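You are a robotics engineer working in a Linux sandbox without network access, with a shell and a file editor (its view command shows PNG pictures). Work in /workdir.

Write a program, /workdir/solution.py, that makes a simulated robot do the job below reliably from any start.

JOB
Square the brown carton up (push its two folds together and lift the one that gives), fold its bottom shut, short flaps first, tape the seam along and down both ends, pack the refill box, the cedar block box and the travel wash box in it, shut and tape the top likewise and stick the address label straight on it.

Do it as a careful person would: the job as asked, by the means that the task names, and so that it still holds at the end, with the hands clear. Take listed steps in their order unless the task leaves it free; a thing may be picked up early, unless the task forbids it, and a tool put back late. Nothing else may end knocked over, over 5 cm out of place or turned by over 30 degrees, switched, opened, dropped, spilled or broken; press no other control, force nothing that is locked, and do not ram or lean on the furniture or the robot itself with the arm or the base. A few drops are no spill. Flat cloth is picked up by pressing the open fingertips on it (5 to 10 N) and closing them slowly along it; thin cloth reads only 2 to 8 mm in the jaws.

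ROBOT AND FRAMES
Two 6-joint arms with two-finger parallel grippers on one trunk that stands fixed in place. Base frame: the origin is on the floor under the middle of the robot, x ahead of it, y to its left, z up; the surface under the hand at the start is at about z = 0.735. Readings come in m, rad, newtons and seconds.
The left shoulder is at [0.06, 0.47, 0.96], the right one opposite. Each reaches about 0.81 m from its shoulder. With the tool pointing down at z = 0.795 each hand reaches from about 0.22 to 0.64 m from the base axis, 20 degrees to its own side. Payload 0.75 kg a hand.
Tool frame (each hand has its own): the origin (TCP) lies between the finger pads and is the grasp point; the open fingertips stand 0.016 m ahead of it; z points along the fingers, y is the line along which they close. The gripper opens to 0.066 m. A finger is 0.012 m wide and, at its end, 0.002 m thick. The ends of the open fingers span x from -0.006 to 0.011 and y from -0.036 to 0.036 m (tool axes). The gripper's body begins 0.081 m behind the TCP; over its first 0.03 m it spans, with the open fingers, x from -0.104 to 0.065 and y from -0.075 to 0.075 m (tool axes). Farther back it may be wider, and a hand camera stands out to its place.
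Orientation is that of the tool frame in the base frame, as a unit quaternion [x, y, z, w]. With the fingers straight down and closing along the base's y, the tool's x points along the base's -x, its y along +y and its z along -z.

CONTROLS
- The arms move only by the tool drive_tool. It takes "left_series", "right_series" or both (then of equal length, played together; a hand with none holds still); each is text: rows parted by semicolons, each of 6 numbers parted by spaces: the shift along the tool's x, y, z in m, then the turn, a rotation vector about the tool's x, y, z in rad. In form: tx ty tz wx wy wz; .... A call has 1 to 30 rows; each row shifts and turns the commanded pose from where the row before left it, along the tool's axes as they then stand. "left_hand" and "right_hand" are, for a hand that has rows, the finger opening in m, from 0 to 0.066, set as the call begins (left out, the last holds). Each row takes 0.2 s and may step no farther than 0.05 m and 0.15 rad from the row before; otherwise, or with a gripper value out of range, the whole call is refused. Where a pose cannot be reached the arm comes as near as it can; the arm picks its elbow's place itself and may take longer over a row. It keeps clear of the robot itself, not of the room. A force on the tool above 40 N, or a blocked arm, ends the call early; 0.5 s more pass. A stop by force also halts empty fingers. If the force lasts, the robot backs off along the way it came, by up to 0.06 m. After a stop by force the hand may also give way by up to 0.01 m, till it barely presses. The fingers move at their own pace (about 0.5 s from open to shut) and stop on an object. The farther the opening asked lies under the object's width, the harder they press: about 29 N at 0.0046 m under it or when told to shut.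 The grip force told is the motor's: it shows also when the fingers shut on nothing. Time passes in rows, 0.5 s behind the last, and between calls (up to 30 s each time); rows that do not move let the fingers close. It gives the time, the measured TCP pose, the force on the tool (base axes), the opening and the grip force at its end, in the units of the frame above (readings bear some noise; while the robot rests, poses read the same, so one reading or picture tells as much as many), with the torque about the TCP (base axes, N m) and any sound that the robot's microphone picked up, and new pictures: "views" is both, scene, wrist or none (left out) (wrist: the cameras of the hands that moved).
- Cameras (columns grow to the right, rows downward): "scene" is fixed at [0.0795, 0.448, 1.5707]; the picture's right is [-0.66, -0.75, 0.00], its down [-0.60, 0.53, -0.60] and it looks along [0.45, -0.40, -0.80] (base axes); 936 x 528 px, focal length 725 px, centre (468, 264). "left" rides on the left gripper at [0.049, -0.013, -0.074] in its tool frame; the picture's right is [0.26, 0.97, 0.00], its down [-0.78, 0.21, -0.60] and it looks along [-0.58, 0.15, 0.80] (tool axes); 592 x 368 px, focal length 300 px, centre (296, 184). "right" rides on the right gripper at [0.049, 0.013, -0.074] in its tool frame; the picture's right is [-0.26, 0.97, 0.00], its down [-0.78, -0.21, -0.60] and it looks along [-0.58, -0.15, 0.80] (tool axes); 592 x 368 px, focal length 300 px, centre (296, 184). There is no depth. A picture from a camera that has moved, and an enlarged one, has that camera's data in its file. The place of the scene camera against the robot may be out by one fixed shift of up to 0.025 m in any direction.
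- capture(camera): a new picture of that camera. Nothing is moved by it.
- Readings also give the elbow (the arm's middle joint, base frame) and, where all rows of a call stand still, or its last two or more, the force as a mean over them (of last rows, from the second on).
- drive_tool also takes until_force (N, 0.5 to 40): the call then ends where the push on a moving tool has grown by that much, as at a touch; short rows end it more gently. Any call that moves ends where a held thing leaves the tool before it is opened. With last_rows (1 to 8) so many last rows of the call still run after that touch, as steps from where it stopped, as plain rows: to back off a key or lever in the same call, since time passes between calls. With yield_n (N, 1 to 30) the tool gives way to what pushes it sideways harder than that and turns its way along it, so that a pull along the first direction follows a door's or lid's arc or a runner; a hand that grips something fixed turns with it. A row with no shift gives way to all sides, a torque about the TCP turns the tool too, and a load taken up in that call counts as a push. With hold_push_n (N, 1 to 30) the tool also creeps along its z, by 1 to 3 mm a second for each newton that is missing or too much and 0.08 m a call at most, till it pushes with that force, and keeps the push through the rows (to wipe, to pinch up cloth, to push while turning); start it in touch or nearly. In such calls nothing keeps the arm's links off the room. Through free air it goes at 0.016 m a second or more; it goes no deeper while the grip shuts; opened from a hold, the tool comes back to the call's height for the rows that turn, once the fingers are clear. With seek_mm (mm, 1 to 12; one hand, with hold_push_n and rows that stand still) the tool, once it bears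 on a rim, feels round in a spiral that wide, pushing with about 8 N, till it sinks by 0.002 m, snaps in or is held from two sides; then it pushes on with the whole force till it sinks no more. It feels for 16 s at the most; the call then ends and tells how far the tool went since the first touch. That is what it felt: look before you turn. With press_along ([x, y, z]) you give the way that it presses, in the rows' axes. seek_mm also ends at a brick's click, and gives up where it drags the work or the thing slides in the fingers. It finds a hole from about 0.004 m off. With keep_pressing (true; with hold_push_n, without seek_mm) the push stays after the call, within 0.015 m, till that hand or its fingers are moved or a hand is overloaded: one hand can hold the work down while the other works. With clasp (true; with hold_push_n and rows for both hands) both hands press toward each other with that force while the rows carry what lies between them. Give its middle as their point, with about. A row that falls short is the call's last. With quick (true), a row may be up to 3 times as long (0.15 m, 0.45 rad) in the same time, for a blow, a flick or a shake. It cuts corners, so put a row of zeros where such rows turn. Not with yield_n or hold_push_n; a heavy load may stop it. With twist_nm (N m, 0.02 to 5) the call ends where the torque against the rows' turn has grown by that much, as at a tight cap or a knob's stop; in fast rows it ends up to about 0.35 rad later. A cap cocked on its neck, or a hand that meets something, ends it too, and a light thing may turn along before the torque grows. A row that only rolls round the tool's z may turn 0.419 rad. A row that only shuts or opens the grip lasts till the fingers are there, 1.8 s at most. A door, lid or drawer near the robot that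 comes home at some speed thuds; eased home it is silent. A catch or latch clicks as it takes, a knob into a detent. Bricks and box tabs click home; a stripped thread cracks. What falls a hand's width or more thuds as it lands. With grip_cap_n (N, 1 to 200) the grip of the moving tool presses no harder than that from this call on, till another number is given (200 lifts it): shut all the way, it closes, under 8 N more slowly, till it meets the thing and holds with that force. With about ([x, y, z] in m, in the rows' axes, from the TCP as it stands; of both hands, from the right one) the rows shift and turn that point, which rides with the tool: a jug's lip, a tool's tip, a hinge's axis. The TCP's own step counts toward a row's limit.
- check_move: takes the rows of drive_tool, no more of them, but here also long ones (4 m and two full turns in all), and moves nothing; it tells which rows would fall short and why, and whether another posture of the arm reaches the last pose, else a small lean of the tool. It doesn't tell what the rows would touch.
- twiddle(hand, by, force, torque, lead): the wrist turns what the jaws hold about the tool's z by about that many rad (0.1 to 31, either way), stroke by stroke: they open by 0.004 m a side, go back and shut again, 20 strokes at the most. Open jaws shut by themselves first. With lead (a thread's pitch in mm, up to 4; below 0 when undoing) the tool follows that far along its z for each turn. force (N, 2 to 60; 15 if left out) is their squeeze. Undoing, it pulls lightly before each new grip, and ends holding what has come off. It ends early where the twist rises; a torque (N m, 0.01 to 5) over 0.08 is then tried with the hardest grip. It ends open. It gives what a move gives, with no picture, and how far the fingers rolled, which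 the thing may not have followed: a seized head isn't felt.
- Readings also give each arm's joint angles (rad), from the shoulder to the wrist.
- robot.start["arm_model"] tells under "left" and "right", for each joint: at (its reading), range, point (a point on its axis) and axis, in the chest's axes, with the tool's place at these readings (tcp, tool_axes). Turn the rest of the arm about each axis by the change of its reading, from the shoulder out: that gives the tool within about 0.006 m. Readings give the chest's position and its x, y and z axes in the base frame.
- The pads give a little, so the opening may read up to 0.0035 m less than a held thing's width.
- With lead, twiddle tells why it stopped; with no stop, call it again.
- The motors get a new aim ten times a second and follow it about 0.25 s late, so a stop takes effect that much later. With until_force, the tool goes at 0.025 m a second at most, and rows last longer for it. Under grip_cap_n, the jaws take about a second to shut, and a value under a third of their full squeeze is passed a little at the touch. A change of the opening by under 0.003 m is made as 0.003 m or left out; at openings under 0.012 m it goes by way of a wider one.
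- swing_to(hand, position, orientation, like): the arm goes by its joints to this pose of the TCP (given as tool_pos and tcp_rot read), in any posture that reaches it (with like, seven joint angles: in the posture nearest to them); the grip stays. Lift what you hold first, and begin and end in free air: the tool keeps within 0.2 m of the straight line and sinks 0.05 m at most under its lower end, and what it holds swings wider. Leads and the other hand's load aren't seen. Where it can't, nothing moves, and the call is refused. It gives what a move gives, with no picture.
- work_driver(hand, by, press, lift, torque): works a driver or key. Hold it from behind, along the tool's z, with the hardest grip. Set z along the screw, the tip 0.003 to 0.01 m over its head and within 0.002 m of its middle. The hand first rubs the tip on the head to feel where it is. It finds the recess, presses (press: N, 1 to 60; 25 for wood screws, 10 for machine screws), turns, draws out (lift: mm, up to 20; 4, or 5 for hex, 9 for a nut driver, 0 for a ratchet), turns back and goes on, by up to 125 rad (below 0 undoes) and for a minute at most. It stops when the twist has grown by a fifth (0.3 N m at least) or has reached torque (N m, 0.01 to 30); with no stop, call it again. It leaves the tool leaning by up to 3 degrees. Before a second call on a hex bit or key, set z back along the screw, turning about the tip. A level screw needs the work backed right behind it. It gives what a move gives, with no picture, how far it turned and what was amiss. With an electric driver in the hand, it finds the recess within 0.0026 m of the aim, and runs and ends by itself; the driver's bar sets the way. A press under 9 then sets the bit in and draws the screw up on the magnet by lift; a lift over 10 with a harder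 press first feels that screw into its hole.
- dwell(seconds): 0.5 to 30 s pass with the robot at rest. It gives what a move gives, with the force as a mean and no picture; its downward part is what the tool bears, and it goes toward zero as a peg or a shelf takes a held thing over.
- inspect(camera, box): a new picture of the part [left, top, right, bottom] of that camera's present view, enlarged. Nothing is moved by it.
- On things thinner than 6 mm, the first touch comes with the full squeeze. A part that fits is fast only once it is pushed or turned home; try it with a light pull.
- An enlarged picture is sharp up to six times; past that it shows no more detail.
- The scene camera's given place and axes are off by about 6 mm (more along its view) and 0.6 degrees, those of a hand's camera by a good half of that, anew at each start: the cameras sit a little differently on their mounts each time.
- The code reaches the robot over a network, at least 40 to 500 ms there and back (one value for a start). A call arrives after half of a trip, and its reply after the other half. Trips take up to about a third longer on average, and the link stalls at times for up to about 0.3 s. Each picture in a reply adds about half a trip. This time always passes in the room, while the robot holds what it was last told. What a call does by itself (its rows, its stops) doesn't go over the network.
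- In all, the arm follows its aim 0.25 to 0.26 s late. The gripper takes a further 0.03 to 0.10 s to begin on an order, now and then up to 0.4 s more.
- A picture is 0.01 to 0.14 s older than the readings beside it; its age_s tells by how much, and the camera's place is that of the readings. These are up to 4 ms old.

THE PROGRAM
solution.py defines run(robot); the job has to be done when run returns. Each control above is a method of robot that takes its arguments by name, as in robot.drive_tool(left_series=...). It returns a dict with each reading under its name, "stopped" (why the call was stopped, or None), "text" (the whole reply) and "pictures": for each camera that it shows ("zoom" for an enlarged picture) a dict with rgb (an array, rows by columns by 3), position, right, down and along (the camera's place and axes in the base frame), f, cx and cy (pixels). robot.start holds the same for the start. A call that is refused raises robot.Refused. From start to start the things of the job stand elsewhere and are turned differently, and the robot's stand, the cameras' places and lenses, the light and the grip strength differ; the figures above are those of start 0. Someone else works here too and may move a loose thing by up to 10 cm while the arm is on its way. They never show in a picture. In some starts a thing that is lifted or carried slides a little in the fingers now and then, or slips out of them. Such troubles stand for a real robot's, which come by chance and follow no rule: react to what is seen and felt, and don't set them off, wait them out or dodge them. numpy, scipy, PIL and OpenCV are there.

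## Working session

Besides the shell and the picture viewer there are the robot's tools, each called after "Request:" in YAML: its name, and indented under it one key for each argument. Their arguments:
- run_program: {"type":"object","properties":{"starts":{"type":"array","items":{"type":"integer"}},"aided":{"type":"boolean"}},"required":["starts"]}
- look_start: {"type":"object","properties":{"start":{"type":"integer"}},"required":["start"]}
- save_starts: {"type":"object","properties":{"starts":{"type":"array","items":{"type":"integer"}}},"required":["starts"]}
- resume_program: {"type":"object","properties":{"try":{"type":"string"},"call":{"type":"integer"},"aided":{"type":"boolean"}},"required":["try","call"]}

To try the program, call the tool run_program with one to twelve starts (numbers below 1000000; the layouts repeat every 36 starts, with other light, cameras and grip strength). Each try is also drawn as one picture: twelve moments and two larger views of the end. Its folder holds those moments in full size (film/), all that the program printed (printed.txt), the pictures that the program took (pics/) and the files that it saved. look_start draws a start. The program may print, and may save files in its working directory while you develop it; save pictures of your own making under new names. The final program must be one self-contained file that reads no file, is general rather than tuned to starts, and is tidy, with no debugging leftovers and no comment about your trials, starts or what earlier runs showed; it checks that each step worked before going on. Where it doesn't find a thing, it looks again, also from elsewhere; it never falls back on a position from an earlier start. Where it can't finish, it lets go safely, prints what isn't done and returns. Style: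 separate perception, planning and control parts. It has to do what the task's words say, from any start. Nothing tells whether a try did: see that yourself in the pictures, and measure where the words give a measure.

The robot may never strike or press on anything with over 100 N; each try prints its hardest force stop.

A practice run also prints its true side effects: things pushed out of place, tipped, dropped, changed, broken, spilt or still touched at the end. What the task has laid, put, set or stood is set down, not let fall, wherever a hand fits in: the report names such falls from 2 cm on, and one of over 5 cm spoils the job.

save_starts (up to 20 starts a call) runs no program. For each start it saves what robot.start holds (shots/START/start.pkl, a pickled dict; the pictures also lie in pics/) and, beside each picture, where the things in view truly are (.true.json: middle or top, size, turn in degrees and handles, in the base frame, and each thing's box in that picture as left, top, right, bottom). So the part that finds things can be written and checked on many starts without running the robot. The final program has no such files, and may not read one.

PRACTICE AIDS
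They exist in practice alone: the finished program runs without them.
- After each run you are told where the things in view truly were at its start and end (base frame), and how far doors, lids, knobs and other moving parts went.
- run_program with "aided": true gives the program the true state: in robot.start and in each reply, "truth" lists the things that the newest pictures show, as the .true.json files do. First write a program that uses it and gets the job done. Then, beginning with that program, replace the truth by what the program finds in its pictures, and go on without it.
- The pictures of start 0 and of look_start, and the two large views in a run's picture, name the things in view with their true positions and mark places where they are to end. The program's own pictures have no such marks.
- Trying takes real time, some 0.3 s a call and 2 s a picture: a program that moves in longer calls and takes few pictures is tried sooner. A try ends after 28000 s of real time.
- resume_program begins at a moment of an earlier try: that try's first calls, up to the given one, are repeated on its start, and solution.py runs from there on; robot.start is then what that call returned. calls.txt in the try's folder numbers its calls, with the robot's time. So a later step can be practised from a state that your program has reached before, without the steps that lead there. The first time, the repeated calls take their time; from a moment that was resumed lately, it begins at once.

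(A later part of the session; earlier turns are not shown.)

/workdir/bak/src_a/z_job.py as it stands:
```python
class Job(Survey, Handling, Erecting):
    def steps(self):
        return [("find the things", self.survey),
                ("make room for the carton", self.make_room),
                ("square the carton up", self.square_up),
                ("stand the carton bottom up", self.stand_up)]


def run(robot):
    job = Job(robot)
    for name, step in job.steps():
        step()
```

```bash
cd /workdir && cat src/d_plan.py src/e_poses.py
```

```text
# ----------------------------------------------------------------------------
# Planning: free ways for the arms, and places to look from
# ----------------------------------------------------------------------------
Obstacle = namedtuple("Obstacle", "pose low high")
BASE_FRAME = Pose(np.zeros(3), np.eye(3))
FURNITURE = [Obstacle(BASE_FRAME, vec(-2, -2, 0), vec(2, 2, TABLE)),
             Obstacle(BASE_FRAME, vec(-2, -2, 0), vec(0.17, 2, 0.82)),
             Obstacle(BASE_FRAME, vec(-2, -2, 0), vec(2, -0.7, 3))]
SOUGHT_HEIGHT = (0.08, 0.27)
JOINT_COST = vec(1.5, 1.5, 1.2, 0.6, 0.8, 0.4)
HAND_CAMERA = {hand: Pose(vec(0.049, 0.013 * side, -0.074),
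                          frame(vec(-0.58, -0.15 * side, 0.8), vec(-0.26 * side, 0.97, 0)))
               for hand, side in MIRROR.items()}


def joint_line(start, end, step):
    count = int(np.abs((end - start) * JOINT_COST).max() / step) + 1
    return np.linspace(start, end, count + 1)


def around(pose, corners):
    local = (corners - pose.p) @ pose.R
    return Obstacle(pose, local.min(0), local.max(0))


def room(hand, centres, radii, obstacles):
    """Least distance of an arm's balls from the obstacles, and of its hand from its own base."""
    centres, radii = centres[..., 2:, :], radii[2:]
    base = np.linalg.norm(centres - SHOULDER[hand] + 0.06 * Z, axis=-1) - 0.1
    gaps = [np.where(np.arange(len(radii)) > 7, base, 1)]
    for pose, low, high in obstacles:
        local = (centres - pose.p) @ pose.R
        outside = np.maximum(low - local, local - high)
        gaps.append(np.linalg.norm(np.maximum(outside, 0), axis=-1) + np.minimum(outside.max(-1), 0))
    return (np.min(gaps, 0) - radii).min(-1)


class Planner:
    def __init__(self, world, arms):
        self.world, self.arms = world, arms
        self.random = np.random.default_rng(2)

    def obstacles(self, ignore):
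        found = list(FURNITURE)
        for name in self.world.sought:
            x_range, y_range = REGIONS[name][:2]
            found.append(Obstacle(BASE_FRAME, *np.c_[x_range, y_range, (0, TABLE + SOUGHT_HEIGHT[name == "leaflet"])]))
        for name in sorted(self.world.known.difference(ignore)):
            pose, corners = self.world.place(name), self.world.corners(name)
            if name == "leaflet":
                face = Pose((corners[0] + corners[2]) / 2, frame(corners[1] - corners[0], pose.R[:, 0]))
                found.append(Obstacle(face, vec(-0.21, 0, 0), vec(0.21, 0.3, 0.297)))
            elif name == "gun":
                found += [around(pose, pose.p + part @ pose.R.T) for part in self.world.things[name].pieces]
            else:
                found.append(around(pose, corners))
        return found

    def clearance(self, hand, joints, ignore=()):
        """Least distance of an arm, and of what it holds, from everything else, for each posture."""
        arm, other = self.arms[hand], self.arms[OTHER[hand]]
        centres, radii = arm_balls(hand, np.atleast_2d(joints), arm.opening, arm.held)
        others, sizes = arm_balls(other.hand, other.joints, other.opening, other.held)
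        apart = (np.linalg.norm(centres[:, :, None] - others, axis=-1) - sizes).min(-1) - radii
        return np.minimum(room(hand, centres, radii, self.obstacles(ignore)), apart.min(-1) - 0.01)

    def can_take(self, hand, pose, opening, obstacles, margin=0.003):
        """Whether an arm by itself can comfortably take a pose."""
        joints = postures(hand, pose)[0]
        return (reach(hand, pose) < 0.593 and joint_margin(joints) > 0.1 and joints[4] > 0.25
                and room(hand, *arm_balls(hand, joints, opening), obstacles) > margin)

    def route(self, hand, start, end, ignore=(), margin=0.035):
        """Postures between which the arm may move by its joints, the last one being `end`."""
        ends = np.array([start, end])
        tight = self.clearance(hand, ends, ignore) - 0.004

        def free(first, second):
            line = joint_line(first, second, 0.05)
            away = np.abs((line[:, None] - ends) * JOINT_COST).max(-1)
            needed = np.minimum((tight + 0.06 * away).min(1), margin)
            return bool((self.clearance(hand, line, ignore) > needed).all())

        def length(*stops):
            return np.linalg.norm(np.diff(stops, axis=0) * JOINT_COST, axis=1).sum()

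        if free(start, end):
            return [end]
        for spread in (0.3, 0.5, 0.8):
            share = np.clip(self.random.uniform(-0.3, 1.3, (600, 1)), 0, 1)
            vias = start + share * (end - start) + self.random.normal(0, spread, (600, 6)) * (
                self.random.uniform(0.3, 1, (600, 1)))
            vias = np.clip(vias, JOINT_LOW + 0.3, JOINT_HIGH - 0.3)
            if min(start[4], end[4]) > 0:
                vias[:, 4] = np.maximum(vias[:, 4], 0.25)
            vias = sorted(vias[self.clearance(hand, vias, ignore) > margin],
                          key=lambda via: length(start, via, end))[:150]
            firsts, lasts = [], []
            for via in vias:
                reached, leads = free(start, via), free(via, end)
                if reached and leads:
                    return [via, end]
                firsts += [via] * reached
                lasts += [via] * leads
            for first, last in sorted(((a, b) for a in firsts[:12] for b in lasts[:12]),
                                      key=lambda pair: length(start, *pair, end)):
                if free(first, last):
                    return [first, last, end]
        raise Failed(f"there is no free way for the {hand} arm")

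    def viewpoint(self, hand, points, near, distance=0.3, loose=1.0):
        """A free posture, as like `near` as may be, in which the hand's camera shows the points."""
        mount = HAND_CAMERA[hand]

        def cost(joints):
            tool = tool_pose(hand, joints)
            local = ((points - tool.p[:, None]) @ tool.R - mount.p) @ mount.R
            depth = np.maximum(local[..., 2], 0.02)
            across, down = local[..., 0] / depth, local[..., 1] / depth
            beyond = (np.maximum(np.abs(across) - 0.8, 0) + np.maximum(-down - 0.5, 0)
                      + np.maximum(down + 0.15 - 0.35 * ramp(-np.abs(across), -0.4, -0.2), 0))
            return (12 * np.minimum(beyond, 1.5).mean(1) + 3 * np.log(depth.mean(1) / distance) ** 2
                    + np.square((joints - near) * JOINT_COST).sum(1) / loose
                    + 300 * np.maximum(0.045 - self.clearance(hand, joints), 0)
                    + 20 * np.maximum(0.3 - joints[:, 4] * np.sign(near[4]), 0))

        best = near[None]
        for spread in np.geomspace(0.6, 0.04, 9):
            tried = best[self.random.integers(len(best), size=250)] + self.random.normal(0, spread, (250, 6))
            tried = np.clip(np.vstack([best, tried]), JOINT_LOW + vec(0.15, 0.15, 0.55, 0.15, 0.15, 0.15),
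                            JOINT_HIGH - 0.15)
            best = tried[np.argsort(cost(tried))[:15]]
        return best[0]


# ----------------------------------------------------------------------------
# Planning: hand poses for each piece of work
# ----------------------------------------------------------------------------
DOWN = frame(-Z, -X)
PARKED = {"left": Pose(vec(0.27, 0.6, 1.08), DOWN), "right": Pose(vec(0.26, -0.55, 1.1), DOWN)}
# Where the standing carton is worked on (x, y, yaw): both arms reach all of its seam there.
WORK_SPOT = {"bottom up": vec(0.345, -0.035, np.radians(-34.5)), "upright": vec(0.355, 0, np.radians(-33))}
LEFT_FOLD, RIGHT_FOLD = -0.11, 0.26
ROLLER_RADIUS = 0.012
# The gun in the tool frame, once it has sagged to its stop in the jaws.
GUN_IN_HAND = Pose(vec(0.047, -0.017, 0.034), frame(swing(-Z, X, 47), swing(X, Z, 47)))
ROLLER_IN_HAND = GUN_IN_HAND.p + GUN_IN_HAND.R @ GUN_ROLLER
GUN_BALLS = [np.r_[GUN_IN_HAND.p + GUN_IN_HAND.R @ vec(x, y, 0), radius] for x, y, radius in (
    (0.035, 0.01, 0.062), (0.1, -0.02, 0.042), (0.135, -0.045, 0.036), (-0.125, -0.017, 0.03))]
GUN_HANDLE = 0.023

# How a box is held: the tool's lean along it and across it, and how far the tips are behind its middle.
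Grasp = namedtuple("Grasp", "lean roll offset")
MOVING_GRASPS = sorted((Grasp(lean, roll, 0) for lean in range(-35, 56, 5) for roll in range(-20, 21, 5)),
                       key=lambda grasp: abs(grasp.lean - 15) + 2.5 * abs(grasp.roll))
# How a box goes in: its grasp, the rail's place along the carton, and the height of what it rests on.
Packing = namedtuple("Packing", "grasp rail floor")
PACKING = {"refill box": Packing(Grasp(-5, 0, -0.025), -0.022, 0.008),
           "travel wash box": Packing(Grasp(22, 0, 0.008), 0.012, 0.008),
           "cedar block box": Packing(Grasp(15, 0, 0), -0.028, 0.048)}
# How the label is taken: the tool's pitch, which of its sides is up, and the wrist's posture.
LabelHold = namedtuple("LabelHold", "pitch side flipped")
LABEL_DEPTH, LABEL_ACROSS = 0.019, -0.035


def chisel(inward, tilt, x_near, lean=0):
    """Points down and by `tilt` along `inward`, closes in that plane, and leans toward its x by `lean`."""
    side = np.cross(Z, inward)
    return frame(swing(-Z, inward, tilt), side * np.sign(side @ x_near)) @ spin(1, -np.radians(lean))


def slanted(forward, lean):
    """Points down and by `lean` along `forward`, and closes across that plane."""
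    return frame(swing(-Z, forward, lean), -forward)


def backed_off(pose, distance):
    return shifted(pose, -distance * pose.R[:, 2])


def box_pose(state, grasp):
    """The tool's pose on a box that lies at (x, y, yaw)."""
    forward, roll = heading(state[2]), np.radians(grasp.roll)
    tips = vec(state[0], state[1], TABLE + 0.014 + 0.012 * abs(np.sin(roll))) - grasp.offset * forward
    return tips_at(tips, slanted(forward, grasp.lean) @ spin(0, roll))


def gun_grasp(place):
    """The tool's pose on the handle of the lying gun."""
    forward = place.R[:, 0]
    pointing = swing(-Z, forward, 35)
    return Pose(place.p + place.R @ vec(-0.058, -0.017, GUN_HEIGHT) + 0.008 * pointing, frame(pointing, forward))


def label_grasp(place, hold, depth, height):
    """The tool's pose with its tips `depth` past the free edge of the label and `height` over it."""
    forward, side = place.R[:, 0], place.R[:, 1]
    tips = place.p + (depth - LABEL_SIZE[0] / 2) * forward + (LABEL_HEIGHT + height) * Z
    return tips_at(tips, frame(swing(forward, -Z, hold.pitch), -hold.side * side))


class Site:
    """The carton's axes on the table, and hand poses that are given in them."""

    def __init__(self, state, stance="lying"):
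        self.state, self.stance = vec(*state[:3]), stance
        self.centre, self.along = vec(state[0], state[1], TABLE), heading(state[2])
        self.across = np.cross(Z, self.along)
        self.short_hinge = carton_middle(stance) + SHORT_HINGE
        self.long_hinge = carton_middle(stance) + LONG_HINGE
        self.top = self.long_hinge + CARD

    def at(self, along, across, height):
        return self.centre + along * self.along + across * self.across + height * Z

    def local(self, point):
        return (point - self.centre) @ np.column_stack([self.along, self.across, Z])

    def area(self, along, across):
        return np.array([self.at(a, b, 0) for a in along for b in across])

    def solid(self):
        """The standing carton, with its long flaps half shut, as an obstacle."""
        half = vec(HALF_LENGTH + CARD, HALF_WIDTH + CARD, self.top + 0.05)
        return Obstacle(Pose(self.centre, spin(2, self.state[2])), -half, half)

    def toward(self, other, share):
        return Site(self.state + share * (other.state - self.state), self.stance)

    def drag_finger(self, hand, height):
        """The shut fingers on top of the flat carton, near the fold on their own side."""
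        tips = self.at(LEFT_FOLD + 0.03 if hand == "left" else RIGHT_FOLD - 0.03, -0.045, height)
        return tips_at(tips, slanted(unit(flat(tips - SHOULDER[hand])), 8))

    def fold_finger(self, hand, along, height, tilt=25):
        """On a fold of the flat carton: the shut left fingers, or the outer one of the open right hand."""
        inward = -MIRROR[hand] * self.along
        spread = WIDE_OPEN / 2 * swing(inward, Z, tilt) * (hand == "right")
        return tips_at(self.at(along, 0, height) + spread, chisel(inward, tilt, -X))

    def flap_pinch(self, hinge, pitch, lean=28):
        """On the middle of a long flap that points to the robot at a pitch of 0, and up at 90."""
        to_hinge = swing(self.across, -Z, pitch)
        return Pose(hinge - 0.053 * to_hinge, frame(swing(to_hinge, self.along, lean), -self.along))

    def short_flap_pad(self, hand, angle, radius, gap, tilt, opening):
        """The pad of the outer finger on the outside of a short flap that is folded by `angle`."""
        inward = -MIRROR[hand] * self.along
        pad = (self.at(MIRROR[hand] * (HALF_LENGTH + CARD / 2), 0, self.short_hinge)
               + radius * swing(Z, inward, angle) + gap * swing(-inward, Z, angle))
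        return tips_at(pad + opening / 2 * swing(inward, Z, tilt), self.over_end(hand, tilt))

    def over_end(self, hand, tilt):
        return chisel(-MIRROR[hand] * self.along, tilt, -MIRROR[hand] * self.across, 13 * (hand == "right"))

    def astride_end(self, hand, inset, height):
        """The open fingers astride an end wall."""
        tips = self.at(MIRROR[hand] * (HALF_LENGTH + CARD / 2 - inset), 0.012, self.short_hinge + height)
        return tips_at(tips, self.over_end(hand, 0))

    def end_pinch(self, side, angle):
        """On the near end of the front (-1) or back (1) long flap, which is folded by `angle`."""
        flap = swing(Z, -side * self.across, angle)
        tips = self.at(0.021 - HALF_LENGTH, side * (HALF_WIDTH + CARD / 2), self.long_hinge) + 0.05 * flap
        return tips_at(tips, frame(swing(-flap, self.along, 67), flap))

    def front_flap_press(self, angle):
        """The shut right fingers on the front long flap."""
        tips = (self.at(0.055, -HALF_WIDTH, self.long_hinge) + 0.048 * swing(Z, self.across, angle)
                + CARD * swing(-self.across, Z, angle))
        return tips_at(tips, chisel(self.across, np.interp(angle, [30, 85], [35, 15]), -self.along, -12))

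    def astride_seam(self, along, across, height, lean=35):
        """The left hand from the near end, one finger on each long flap."""
        return tips_at(self.at(along, across, self.top + height), frame(swing(-Z, self.along, lean), self.along))

    def side_hold(self, along, across, height):
        """The left hand from behind the carton, out of the tape gun's way."""
        return tips_at(self.at(along, across, self.top + height), frame(swing(-Z, -self.across, 45), Z))

    def roller(self, along, height, lean, roll=0):
        """The right hand with the gun's roller on the seam; the handle leans back by `lean`."""
        forward, back = swing(-Z, -self.along, lean), swing(self.along, -Z, lean)
        gun = turn(np.radians(roll) * back) @ frame(np.cross(forward, back), forward)
        orientation = gun @ GUN_IN_HAND.R.T
        return Pose(self.at(along, 0, self.top + height) - orientation @ ROLLER_IN_HAND, orientation)

    def clasp(self, hand, height, turned, gap=0.0):
        """Shut fingers on the middle of a long wall, rolled with the carton."""
        inward = MIRROR[hand] * self.across
        roll = np.radians(MIRROR[hand] * (turned + (88 if hand == "left" else -92)))
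        return tips_at(self.at(0, 0, height) - (HALF_WIDTH + CARD + gap) * inward,
                       frame(swing(inward, -Z, 10), -Z) @ spin(2, roll))

    def inside(self, slew, lean, along, height):
        """The left hand along the open carton's diagonal, given by the middle of the gripper's rail."""
        orientation = slanted(swing(self.along, -self.across, slew), lean)
        return Pose(self.at(along, 0, height) + 0.091 * orientation[:, 2], orientation)

    def label_hold(self, hold, along, height):
        """The right hand with the label over the front flap; it is centred at an `along` of zero."""
        tips = self.at(along + LABEL_SIZE[0] / 2 - LABEL_DEPTH, LABEL_ACROSS, self.top + height)
        return tips_at(tips, frame(swing(-self.along, -Z, 28), hold.side * self.across))


class Layout:
    """Decides where the things have to lie for the work, and how to take them."""

    def __init__(self, world, planner):
        self.world, self.planner = world, planner

    def others(self, *names):
        return [self.world.corners(name) for name in sorted(self.world.known.difference(names))]

    def gun_place(self, home, stance):
        """The place nearest to its home where the gun can be taken beside the standing carton."""
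        obstacles = self.planner.obstacles(["gun", "carton"]) + [Site(WORK_SPOT[stance], stance).solid()]
        gun, others = self.world.things["gun"], self.others("gun", "carton", "flat carton")
        shifts = itertools.product(np.arange(-0.06, 0.061, 0.01), np.arange(-0.1, 0.011, 0.01),
                                   np.radians(np.arange(-15, 16, 5)))
        for shift in sorted(shifts, key=lambda shift: np.linalg.norm(vec(1, 1, 0.15) * shift)):
            state = home + shift
            corners, moved = gun.corners(state), np.linalg.norm(shift) > 1e-3
            if moved and (corners[:, 0].min() < 0.25 or corners[:, 1].min() < -0.67
                          or min(footprint_gap(corners, other) for other in others) < 0.02):
                continue
            if self.planner.can_take("right", gun_grasp(gun.pose(state)), 0.055, obstacles[1:], 0.015):
                return state
        return home

    def label_hold(self):
        """The flattest way of taking the label that leaves the hand room and lets it reach the carton."""
        obstacles, place = self.planner.obstacles(["label"]), self.world.place("label")
        site = Site(self.world.estimate["carton"], "upright")

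        def merit(hold):
            poses = [label_grasp(place, hold, *stop) for stop in ((-0.015, 0.01), (LABEL_DEPTH, 0), (0, 0.08))]
            joints = np.array([postures("right", pose)[hold.flipped] for pose in poses])
            sticking = postures("right", site.label_hold(hold, 0, 0.01))[0]
            free = min(room("right", *arm_balls("right", joints, 0.02), obstacles).min(), 0.012)
            margin = min(joint_margin(joints), joint_margin(sticking), np.abs(joints[:, 4]).min(), 0.2)
            return 100 * free + 10 * margin - 0.01 * hold.pitch - 0.1 * hold.flipped + 0.02 * hold.side

        return max((LabelHold(*hold) for hold in itertools.product(range(16, 37, 4), (1, -1), (0, 1))), key=merit)

    def flat_place(self):
        """The nearest place for the flat carton at which both hands can work on its folds."""
        here, gun = self.world.estimate["flat carton"], self.world.corners("gun")
        places = [vec(*place) for place in itertools.product(
            np.arange(0.4, 0.461, 0.01), np.arange(0.03, 0.151, 0.01), np.radians(np.arange(-98, -83, 2)))]
        places.sort(key=lambda place: np.linalg.norm(vec(1, 1, 0.2) * (place - here)))
        obstacles = self.planner.obstacles(["flat carton", *BOX_SIZES])[len(FURNITURE):]
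        for place in places:
            site = Site(place)
            finger = postures("right", site.fold_finger("right", RIGHT_FOLD + 0.016, 0))[0]
            if (footprint_gap(site.area((0, RIGHT_FOLD), (-0.14, 0.14)), gun) > 0.015
                    and room("right", *arm_balls("right", finger, WIDE_OPEN), obstacles) > 0.004):
                return place
        return places[0]

    def work_areas(self):
        """The parts of the table that have to be free of boxes, each with its margin."""
        upright = Site(WORK_SPOT["upright"])
        areas = [(Site(spot).area((-0.113, 0.113), (-0.078, 0.078)), 0.04) for spot in WORK_SPOT.values()]
        areas.append((upright.area((-0.04, 0.04), (0, 0.2)), 0.02))
        if "flat carton" in self.world.known:
            place = self.flat_place()
            swept = np.vstack([self.world.corners("flat carton"), self.world.things["flat carton"].corners(place)])
            areas += [(swept, 0.012), (Site(place).area((LEFT_FOLD - 0.08, 0), (-0.035, 0.035)), 0.01)]
        return areas

    def in_the_way(self, name):
        corners = self.world.corners(name)
        return any(footprint_gap(corners, area) < margin for area, margin in self.work_areas())

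    def box_holds(self, hand, state, grasps, obstacles):
        """The box's states, seen from either end, and the grasps in which a hand can take it."""
        for grasp in grasps:
            ends = [state + vec(0, 0, half) for half in (0, np.pi)]
            for end in sorted(ends, key=lambda end: abs(postures(hand, box_pose(end, grasp))[0][5])):
                pose = box_pose(end, grasp)
                if all(self.planner.can_take(hand, shifted(pose, lift * Z), WIDE_OPEN, obstacles)
                       for lift in (0, 0.06)):
                    yield end, grasp

    def packing_obstacles(self, name):
        if "carton" in self.world.known:
            return self.planner.obstacles([name])
        return self.planner.obstacles([name, "flat carton"]) + [Site(WORK_SPOT["upright"], "upright").solid()]

    def packing_hold(self, name):
        return next(self.box_holds("left", self.world.estimate[name], [PACKING[name].grasp],
                                   self.packing_obstacles(name)), None)

    def box_move(self, name):
        """The hand, the box's state, the grasp and the new place for carrying a box elsewhere."""
        obstacles = self.planner.obstacles([name])
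        for hand in HANDS:
            holds = list(self.box_holds(hand, self.world.estimate[name], MOVING_GRASPS, obstacles))
            for end, grasp in holds[::len(holds) // 10 + 1]:
                place = self.box_place(name, hand, end, grasp)
                if place is not None:
                    return hand, end, grasp, place
        raise Failed(f"there is no way to move the {name}")

    def box_place(self, name, hand, state, grasp):
        """A free place for a box: one to pack it from, or one to pass it on to the left hand."""
        obstacles, box = self.planner.obstacles([name]), self.world.things[name]
        if hand == "left":
            areas = self.work_areas() + [(corners, 0.04) for corners in self.others(name, "flat carton")]
            next_grasps, next_obstacles = [PACKING[name].grasp], self.packing_obstacles(name)
        else:
            areas = [(corners, 0.005) for corners in self.others(name)]
            next_grasps, next_obstacles = MOVING_GRASPS[::3], obstacles
        places = [vec(*place) for place in itertools.product(
            np.arange(0.3, 0.61, 0.02), np.arange(-0.1, 0.51, 0.02), np.radians(np.arange(-120, 121, 15)))]
        for place in sorted(places, key=lambda place: np.linalg.norm(place[:2] - state[:2])
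                            + 0.05 * abs(wrap(place[2] - state[2]))):
            corners, outward = box.corners(place), unit(flat(place - SHOULDER["left"]))
            if (corners[:, 0].min() > 0.26
                    and all(footprint_gap(corners, area) > margin + 0.015 for area, margin in areas)
                    and all(self.planner.can_take(hand, shifted(box_pose(place, grasp), lift * Z), WIDE_OPEN, obstacles)
                            for lift in (0, 0.06))
                    and all(any(self.box_holds("left", place + spare * outward, next_grasps, next_obstacles))
                            for spare in (0.015, -0.015))):
                return place
        return None
```

```bash
cd /workdir && cat src/f_control.py src/z_job.py dev/shim.py
```

```text
# ----------------------------------------------------------------------------
# Control: soft arms that follow paths and press with a wanted force
# ----------------------------------------------------------------------------
JOINT_STIFFNESS = vec(78, 400, 160, 80, 110, 20)
JOINT_LAG = vec(4.5, 12.5, 8, 2.8, 2.2, 4.5) * 1e-3
Payload = namedtuple("Payload", "weight centre contact")
NO_PAYLOAD = Payload(0, np.zeros(3), np.zeros(3))
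GUN_PAYLOAD = Payload(5, GUN_IN_HAND.p + 0.01 * GUN_IN_HAND.R[:, 0], ROLLER_IN_HAND)


def between(first, second, share):
    return Pose(first.p + share * (second.p - first.p),
                first.R @ turn(share * turn_between(first.R, second.R)))


def step_count(first, second, shift, angle):
    return max(1, int(np.ceil(max(np.linalg.norm(second.p - first.p) / shift,
                                  np.linalg.norm(turn_between(first.R, second.R)) / angle) - 1e-6)))


class Arm:
    """What one arm was told and what it reads. Poses and `joints` are true ones, not the motors'."""

    def __init__(self, hand, world, reading):
        self.hand, self.world = hand, world
        self.read(reading)
        self.goal = self.motors
        self.command = None
        self.in_step = False
        self.way, self.trim = np.zeros(6), np.zeros(6)
        self.force, self.payload, self.held = NO_FORCE, NO_PAYLOAD, ()

    def read(self, reading):
        hand = self.hand
        pose = Pose(vec(*reading[hand + "_tool_pos"]),
                    Rotation.from_quat(reading[hand + "_tcp_rot"]).as_matrix())
        self.motors = nearest_posture(hand, pose, np.delete(reading[hand + "_joint angles"], 2))
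        self.opening = reading[hand + "_grip_width"]
        self.squeeze = reading[hand + "_grasp_force"]
        self.felt = vec(*reading[hand + "_wrist_force"])

    @property
    def joints(self):
        return self.world.true_joints(self.hand, self.motors)

    @property
    def aimed_joints(self):
        return self.world.true_joints(self.hand, self.goal)

    @property
    def pose(self):
        return tool_pose(self.hand, self.joints)

    @property
    def aim(self):
        return tool_pose(self.hand, self.aimed_joints)

    @property
    def tips(self):
        return self.pose.p + FINGERTIP * self.pose.R[:, 2]

    def motors_for(self, joints):
        return 2 * joints - self.world.true_joints(self.hand, joints)

    def command_for(self, goal, way, force):
        """The pose to command so that the arm, with its sag and friction, gets to the goal and presses."""
        rotation = tool_pose(self.hand, goal).R
        weight, centre, contact = self.payload
        load = np.r_[force + weight * Z,
                     np.cross(rotation @ contact, force) + np.cross(rotation @ centre, weight * Z)]
        stretch = UPPER_ARM * np.sin(goal[1] + UPPER_ARM_BEND) + FOREARM * np.sin(goal[1] + goal[2])
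        sag = vec(0, 0.015 + 0.052 * (stretch - 0.45), 0.008, 0, 0.004, 0)
        joints = goal + JOINT_LAG * way - sag + self.trim + jacobian(self.hand, goal).T @ load / JOINT_STIFFNESS
        return tool_pose(self.hand, np.clip(joints, JOINT_LOW + vec(0.01, 0.01, 0.19, 0.01, 0.01, 0.01),
                                            JOINT_HIGH - 0.01))

    def plan(self, goals, force):
        """Goal, way of the joints and command for each row, while the force goes to the given one."""
        rows, last, way = [], self.goal, self.way
        for count, goal in enumerate(goals, 1):
            way = np.clip(way + np.clip((goal - last) / 0.002, -1, 1), -1, 1)
            pressing = self.force + (force - self.force) * count / len(goals)
            rows.append((goal, way, self.command_for(goal, way, pressing)))
            last = goal
        return rows

    def stopped(self, on_line=None):
        """Takes up that the robot has set the command back to about where the tool is."""
        self.goal, self.way, self.force, self.in_step = self.motors, np.zeros(6), NO_FORCE, False
        measured = tool_pose(self.hand, self.motors)
        if on_line is None:
            self.command = between(measured, self.command_for(self.motors, self.way, NO_FORCE), 0.5)
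        else:
            first, second = on_line
            line = second.p - first.p
            self.command = Pose(first.p + line * ((measured.p - first.p) @ line) / (line @ line + 1e-10), second.R)


class Control:
    def __init__(self, robot, world):
        self.robot, self.world = robot, world
        self.arms = {hand: Arm(hand, world, robot.start) for hand in HANDS}
        self.planner = Planner(world, self.arms)
        self.sounds = []

    def call(self, tool, **arguments):
        reply = getattr(self.robot, tool)(**arguments)
        if "left_tool_pos" in reply:
            for arm in self.arms.values():
                arm.read(reply)
        for line in re.findall(r"heard: (.*)", reply["text"]):
            self.sounds += line.split(", ")
        return reply

    def view(self, picture, camera):
        return self.world.view(picture, camera, {hand: arm.motors for hand, arm in self.arms.items()},
                               {hand: arm.opening for hand, arm in self.arms.items()})

    def capture(self, camera):
        return self.view(self.call("capture", camera=camera)["pictures"][camera], camera)

    def get_in_step(self, hand):
        """Gives the arm an absolute command, so that the rows after it start from a known pose."""
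        arm = self.arms[hand]
        arm.command = arm.command_for(arm.goal, arm.way, NO_FORCE)
        self.call("swing_to", hand=hand, position=arm.command.p.tolist(),
                  orientation=Rotation.from_matrix(arm.command.R).as_quat().tolist(),
                  like=np.insert(arm.goal, 2, 0).tolist())
        arm.in_step = True

    def play(self, goals, grip=None, force=None, **options):
        """Runs the arms through equally many sets of motor angles. Tells whether they got to the end."""
        arms = [self.arms[hand] for hand in goals]
        grip, force = grip or {}, force or {}
        plans = [arm.plan(goals[arm.hand], force.get(arm.hand, arm.force)) for arm in arms]
        rows = [[(arm.goal, arm.way, arm.command) for arm in arms]]
        for row in zip(*plans):
            last = rows[-1]
            count = max(step_count(old[2], new[2], 0.048, 0.145) for old, new in zip(last, row))
            rows += [[(new[0], new[1], between(old[2], new[2], part / count)) for old, new in zip(last, row)]
                     for part in range(1, count + 1)]
        for arm in arms:
            arm.force = force.get(arm.hand, arm.force)
        for start in range(0, len(rows) - 1, 30):
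            chunk = rows[start:start + 31]
            for index, arm in enumerate(arms):
                poses = [row[index][2] for row in chunk]
                options[arm.hand + "_series"] = "; ".join(
                    " ".join(f"{value:.6f}" for value in np.r_[(new.p - old.p) @ old.R, turn_between(old.R, new.R)])
                    for old, new in zip(poses, poses[1:]))
                if arm.hand in grip:
                    options[arm.hand + "_hand"] = grip[arm.hand]
                arm.goal, arm.way, arm.command = chunk[-1][index]
            reply = self.call("drive_tool", views="none", **options)
            dev_motion(arms, reply)
            halt = reply["stopped"] or ""
            short = [arm for arm in arms if f"{arm.hand} hand out of reach" in reply["text"]]
            for index, arm in enumerate(arms):
                if "row's line" in halt:
                    row = int(re.search(r"row (\d+)", halt).group(1))
                    arm.stopped((chunk[row - 1][index][2], chunk[row][index][2]))
                elif halt or arm in short:
                    arm.stopped()
            if halt or short:
                return False
        return True

    def move_both(self, paths, speed=0.03, turning=0.12, hold=0, **options):
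        """Moves the tools along straight lines through their poses; speeds are in m and rad per row."""
        paths = {hand: [self.arms[hand].aim] + ([path] if isinstance(path, Pose) else list(path))
                 for hand, path in paths.items()}
        joints = {hand: [self.arms[hand].aimed_joints] for hand in paths}
        for leg in range(len(next(iter(paths.values()))) - 1):
            count = max(step_count(*path[leg:leg + 2], speed, turning) for path in paths.values())
            for hand, path in paths.items():
                for part in range(1, count + 1):
                    pose = between(*path[leg:leg + 2], part / count)
                    joints[hand].append(nearest_posture(hand, pose, joints[hand][-1]))
        goals = {hand: [self.arms[hand].motors_for(q) for q in series[1:] + series[-1:] * hold]
                 for hand, series in joints.items()}
        return self.play(goals, **options)

    def move(self, hand, path, grip=None, force=None, **options):
        return self.move_both({hand: path}, grip=None if grip is None else {hand: grip},
                              force=None if force is None else {hand: force}, **options)

    def shift(self, hand, shift, **options):
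        return self.move(hand, shifted(self.arms[hand].aim, shift), **options)

    def stay(self, hands, rows, **options):
        """Keeps the aim while the grip or the force changes."""
        return self.play({hand: [self.arms[hand].goal] * rows for hand in hands}, **options)

    def grip(self, hand, opening, rows=4):
        self.stay([hand], rows, grip={hand: opening})
        return self.arms[hand].opening

    def settle(self, *hands, tolerance=0.0015):
        """Trims the command until the tools, in free air, are where they are aimed."""
        for _ in range(2):
            arms = [arm for arm in map(self.arms.get, hands) if np.linalg.norm(arm.pose.p - arm.aim.p) > tolerance]
            for arm in arms:
                error = arm.goal - arm.motors
                error[np.abs(error) < 0.002] = 0
                arm.trim = arm.trim + np.clip(error * np.where(error * arm.way > 0, 0.9, 0.6), -0.03, 0.03)
                arm.way = np.where(error, np.sign(error), arm.way)
            if arms:
                self.stay([arm.hand for arm in arms], 1)

    def touch_down(self, hands, most=0.026):
        """Goes on lowering tools in short steps until each stays behind, and then aims at that height."""
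        def lag(hand):
            return self.arms[hand].pose.p[2] - self.arms[hand].aim.p[2]

        least = {hand: lag(hand) for hand in hands}
        for _ in range(int(most / 0.002)):
            dev("  lag", [(lag(hand), self.arms[hand].felt[2]) for hand in hands])
            least = {hand: min(least[hand], lag(hand)) for hand in hands}
            free = [hand for hand in hands if lag(hand) < least[hand] + 0.0035]
            if not free:
                self.move_both({hand: shifted(self.arms[hand].aim, lag(hand) * Z) for hand in hands})
                return
            self.move_both({hand: shifted(self.arms[hand].aim, -0.002 * Z) for hand in free})
        raise Failed("the hand found nothing to touch")

    def travel(self, hand, target, grip=None, ignore=(), flipped=False):
        """Goes round everything to a pose or to true joint angles."""
        arm = self.arms[hand]
        end = postures(hand, target)[flipped] if isinstance(target, Pose) else target
        if joint_margin(end) < 0:
            raise Failed(f"the {hand} arm cannot take the pose it needs")
        for _ in range(3):
            if not arm.in_step:
                self.get_in_step(hand)
            arm.opening = max(arm.opening, grip or 0)
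            stops = [arm.aimed_joints] + self.planner.route(hand, arm.aimed_joints, end, ignore)
            line = np.vstack([joint_line(a, b, 0.01)[1:] for a, b in zip(stops, stops[1:])])
            poses, picked = tool_pose(hand, np.vstack([stops[0], line])), [0]
            for index in range(1, len(line)):
                last = picked[-1]
                if (np.linalg.norm(poses.p[index] - poses.p[last]) > 0.033
                        or np.vdot(poses.R[index], poses.R[last]) < 1 + 2 * np.cos(0.115)
                        or np.abs(line[index] - line[last]).max() > 0.13):
                    picked.append(index)
            goals = [arm.motors_for(line[index - 1]) for index in picked[1:] + [len(line)]]
            arm.trim = np.zeros(6)
            arrived = self.play({hand: goals}, None if grip is None else {hand: grip}, {hand: NO_FORCE})
            if arrived and np.abs(arm.motors - arm.goal).max() < 0.3:
                return
            arm.stopped()
        raise Failed(f"the {hand} arm did not get where it was sent")


class Eyes:
    """Takes pictures, from other places if need be, and brings the estimate up to date."""

    def __init__(self, control):
        self.control, self.world, self.planner = control, control.world, control.planner
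        self.random = np.random.default_rng(3)

    def examine(self, view, names):
        found = {name for name in names if self.world.see(view, name)}
        dev_seen(self.world, view, names, found)
        return found

    def zoom(self, points):
        """An enlarged scene picture that shows the points."""
        view = self.control.view(self.control.robot.start["pictures"]["scene"], "scene")
        pixels = view.project(self.world.camera_pose(view), points)[0]
        size = vec(*view.size[::-1])
        half = size * np.clip(((np.ptp(pixels, axis=0) + 40) / size).max(), 0.2, 0.99) / 2
        middle = np.clip((pixels.min(0) + pixels.max(0)) / 2, half, size - half - 1)
        box = [int(value) for value in np.r_[middle - half, middle + half]]
        return self.control.view(self.control.call("inspect", camera="scene", box=box)["pictures"]["zoom"], "scene")

    def glance(self, hand, name):
        """Looks at a thing from where the hand is, and trusts this picture over the earlier ones."""
        self.world.estimate.loosen(name, np.r_[0.002, 0.002, 0.01, np.zeros(len(self.world.estimate[name]) - 3)])
        return bool(self.examine(self.control.capture(hand), [name]))

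    def visit(self, hand, points, names, roam=0.0, distance=0.3):
        """Looks at a place from near the present posture or, with `roam`, from a varied one."""
        near = self.control.arms[hand].joints
        if roam or near[4] < 0:
            tips = flat(0.6 * points.mean(0) + 0.4 * SHOULDER[hand]) + 1.02 * Z
            near = postures(hand, Pose(tips, DOWN))[0]
            near = near + roam * self.random.uniform(-1, 1, 6) * vec(0.3, 0.3, 0.4, 1.2, 0.6, 2)
        near = np.clip(near, JOINT_LOW + 0.3, JOINT_HIGH - 0.3)
        near[4] = max(near[4], 0.3)
        self.control.travel(hand, self.planner.viewpoint(hand, points, near, distance, 1 + roam))
        self.control.stay([hand], 1)
        return self.examine(self.control.capture(hand), names)

    def locate(self, name, hand):
        """Finds a thing again with a hand's camera; it need not be where it was."""
        for attempt in range(6):
            corners = self.world.corners(name)
            points = corners[::len(corners) // 24 + 1]
            if attempt:
                self.examine(self.control.capture("scene"), [name])
                self.world.estimate.loosen(name, self.world.estimate.spread(name) + 0.003 * attempt)
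            if self.visit(hand, points, [name], min(attempt / 2, 1), 0.3 + 0.03 * attempt):
                return
        raise Failed(f"the {name} is not to be found")




class Job(Survey, Erecting, Taping, Turning, Filling, Labelling):
    def steps(self):
        return [("find the things", self.survey),
                ("make room for the carton", self.make_room),
                ("square the carton up", self.square_up),
                ("stand the carton bottom up", self.stand_up),
                ("fold the bottom's short flaps", self.fold_short_flaps),
                ("fold the bottom's long flaps", self.fold_long_flaps),
                ("tape the bottom", self.tape),
                ("turn the carton upright", self.turn_over),
                ("pack the three boxes", self.pack),
                ("fold the top's short flaps", self.fold_short_flaps),
                ("fold the top's long flaps", self.fold_long_flaps),
                ("tape the top", self.tape),
                ("stick the label on", self.stick_label),
                ("take the hands clear", self.clear_hands)]

    def clear_hands(self):
        for hand in HANDS:
            self.park(hand)


def run(robot):
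    job = Job(robot)
    for name, step in job.steps():
        step()
# ---- development only ----
import builtins, pickle, os, sys, time, traceback
np.set_printoptions(precision=4,suppress=True,linewidth=220)
_log=open('log.txt','w') if 'runs' in os.getcwd() else None
def log(*a): builtins.print(*a,file=_log,flush=True)
class Spy:
    def __init__(s,robot,n=0):
        s.robot=robot; s.start=robot.start; s.Refused=robot.Refused; s.n=n; s.truth={}; s.t=0; s.take(robot.start)
    def take(s,r):
        s.t=r.get('time',s.t)
        for t in r.get('truth') or []: s.truth[t['name'].replace('brown carton','c')]=dict(t,at=s.n)
    def __getattr__(s,name):
        if name.startswith('__'): raise AttributeError(name)
        def f(**k):
            r=getattr(s.robot,name)(**k); s.n+=1; s.take(r)
            if r.get('stopped') and 'was asked' not in r['stopped']: log('   STOP',s.n,r['stopped'][:90])
            for l in r['text'].split('\n'):
                if 'reach' in l or ('heard' in l and set(l.split('heard: ')[1].split(', '))!={'rip'}): log('   !!',s.n,l[:170])
            return r
        return f
SPY=None; JOB=None; FITS=[]
def fmt(v):
    if isinstance(v,dict): return ' '.join(fmt(x) for x in v.values())
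    if isinstance(v,(list,tuple)): return ' '.join(fmt(x) for x in v)
    if isinstance(v,np.ndarray): return '['+' '.join(fmt(x) for x in v)+']'
    if isinstance(v,(float,np.floating)): return '%.1f'%(v*1000) if abs(v)<0.45 else '%.3g'%v
    return str(v)
def cstate():
    o=[]
    for n,t in SPY.truth.items():
        if t['at']!=SPY.n: continue
        if n=='c': o.append(f"C{t['centre']} y{t['yaw']:.0f} t{t['tilt']}")
        elif n.startswith('c ') and 'now' in t and abs(t['now'])>0.5 and n not in('c back wall','c right wall'): o.append(''.join(w[0] for w in n.split()[1:])+f"={t['now']:.0f}")
    return ' '.join(sorted(o))
def dev(*a,truth=False):
    if truth and SPY.truth: SPY.capture(camera='scene')
    log(SPY.n,fmt(list(a)),cstate() if truth else '')
def dev_zoom(point,size):
    if SPY.truth:
        JOB.eyes.zoom(block(np.full(3,size),point)); log(SPY.n,'  zoom')
def dev_shot(cam):
    if SPY.truth: SPY.capture(camera=cam); log(SPY.n,'  shot',cam)
MOT=[]
def dev_motion(arms,r):
    for a in arms: MOT.append((SPY.n,a.hand,a.goal.copy(),a.way.copy(),a.trim.copy(),a.force.copy(),a.motors.copy(),a.payload.weight,a.felt.copy(),bool(r['stopped'])))
def box_truth(name,site):
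    if not SPY.truth: return ''
    SPY.capture(camera='scene'); t=SPY.truth.get(name)
    if t is None or t['at']<SPY.n-1: return 'unseen'
    return [site.local(vec(*t['centre'])),'yaw',int(np.degrees(wrap(np.radians(t['yaw'])-site.state[2],np.pi))),'tilt',t['tilt']]
def gun_truth(site): return ''
def dev_fit(w,name,fit,u,share): FITS.append((name,fit,u,share))
TN={'flat carton':'c','leaflet':'carton leaflet','gun':'red tape gun','label':'address label'}
def true_state(w,name):
    T=SPY.truth; fresh=lambda k: k in T and T[k]['at']==SPY.n
    if name=='carton' and w.carton.stance!='lying':
        for a,b in (('c','c back wall'),('c front top flap','c back top flap'),('c front bottom flap','c back bottom flap'),('c left wall','c right wall')):
            if fresh(a) and fresh(b):
                k='pivot' if 'flap' in a else 'centre'; A,B=vec(*T[a].get(k,T[a]['centre'])),vec(*T[b].get(k,T[b]['centre']))
                return np.r_[(A+B)[:2]/2,np.radians(T['c']['yaw']) if fresh('c') else bearing(B-A) if 'left' in a else w.estimate[name][2]]
        return None
    k='c' if name=='carton' else TN.get(name,name)
    if fresh(k): return np.r_[T[k]['centre'][:2],np.radians(T[k]['yaw']+90*(name=='label'))]
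def dev_seen(w,view,names,found):
    o=[]
    for n in names:
        f=[x for x in FITS if x[0]==n]
        if not f: continue
        t=true_state(w,n) if n in found else None; e=''
        if t is not None: d=w.estimate[n][:3]-t; e='(%.0f %.0f %.0f)'%(d[0]*1000,d[1]*1000,np.degrees(wrap(d[2],np.pi)))
        if n=='carton' and n in found: e+=' '+str(np.degrees(w.estimate[n][3:]).round().astype(int))
        o.append(f"{n[:3]}{'' if n in found else '?'}{'*'*(len(f)-1)} {f[-1][3]:.2f}{e}")
    log(SPY.n,'  see',view.camera[0],' '.join(o) or f'none {list(names)[:1]}')
    if FITS and _log:
        sys.path.insert(0,'/workdir/dev'); im=np.clip(view.rgb,0,255).astype(np.uint8).copy()
        for n,fit,u,share in FITS:
            for part in np.split(fit.corners(u)[0],fit.cuts): cv2.polylines(im,[cv2.convexHull(np.clip(part,-9e3,9e3).astype(np.int32))],True,(0,255,0) if n in found else (255,0,255),1)
        os.makedirs('fits',exist_ok=True); cv2.imwrite(f'fits/{SPY.n:04d}_{view.camera}.jpg',im[...,::-1])
    FITS.clear()
class Pk(pickle.Pickler):
    def persistent_id(s,o):
        if o is SPY: return 'SPY'
        if isinstance(o,type) and globals().get(o.__name__) is o: return o.__name__
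class Un(pickle.Unpickler):
    def persistent_load(s,k): return globals()[k]
def run(robot):
    global SPY,JOB
    SPY=Spy(robot); first=0
    if 'resume' in OPT:
        r,k=OPT['resume'].split(':'); first=int(k)+1
        JOB,SPY.n,tr,pics=Un(open(f'/workdir/runs/{r}/state{k}.pkl','rb')).load(); SPY.truth=dict(tr,**SPY.truth); SPY.start=dict(SPY.start,pictures=pics)
    else: JOB=Job(SPY)
    steps=JOB.steps()
    if 'test' in globals(): steps=test(JOB,steps)
    for k,(name,step) in list(enumerate(steps))[first:int(OPT.get('to',99))+1]:
        t=time.process_time()
        try:
            try: step()
            finally: _log and pickle.dump(MOT,open('motion.pkl','wb'))
        except Exception as e:
            log('FAILED',k,name,repr(e),'' if isinstance(e,Failed) else traceback.format_exc()[-900:]); print('FAILED',k,name,repr(e))
            if 'giveup' in OPT: JOB.give_up()
            return
        log(f'=== {k} {name} done: call {SPY.n} t {SPY.t:.0f} cpu {time.process_time()-t:.0f}')
        if _log: Pk(open(f'state{k}.pkl','wb')).dump((JOB,SPY.n,SPY.truth,SPY.start['pictures'])); open(f'state{k}.txt','w').write(str(SPY.n))
    print('ALL DONE')
```

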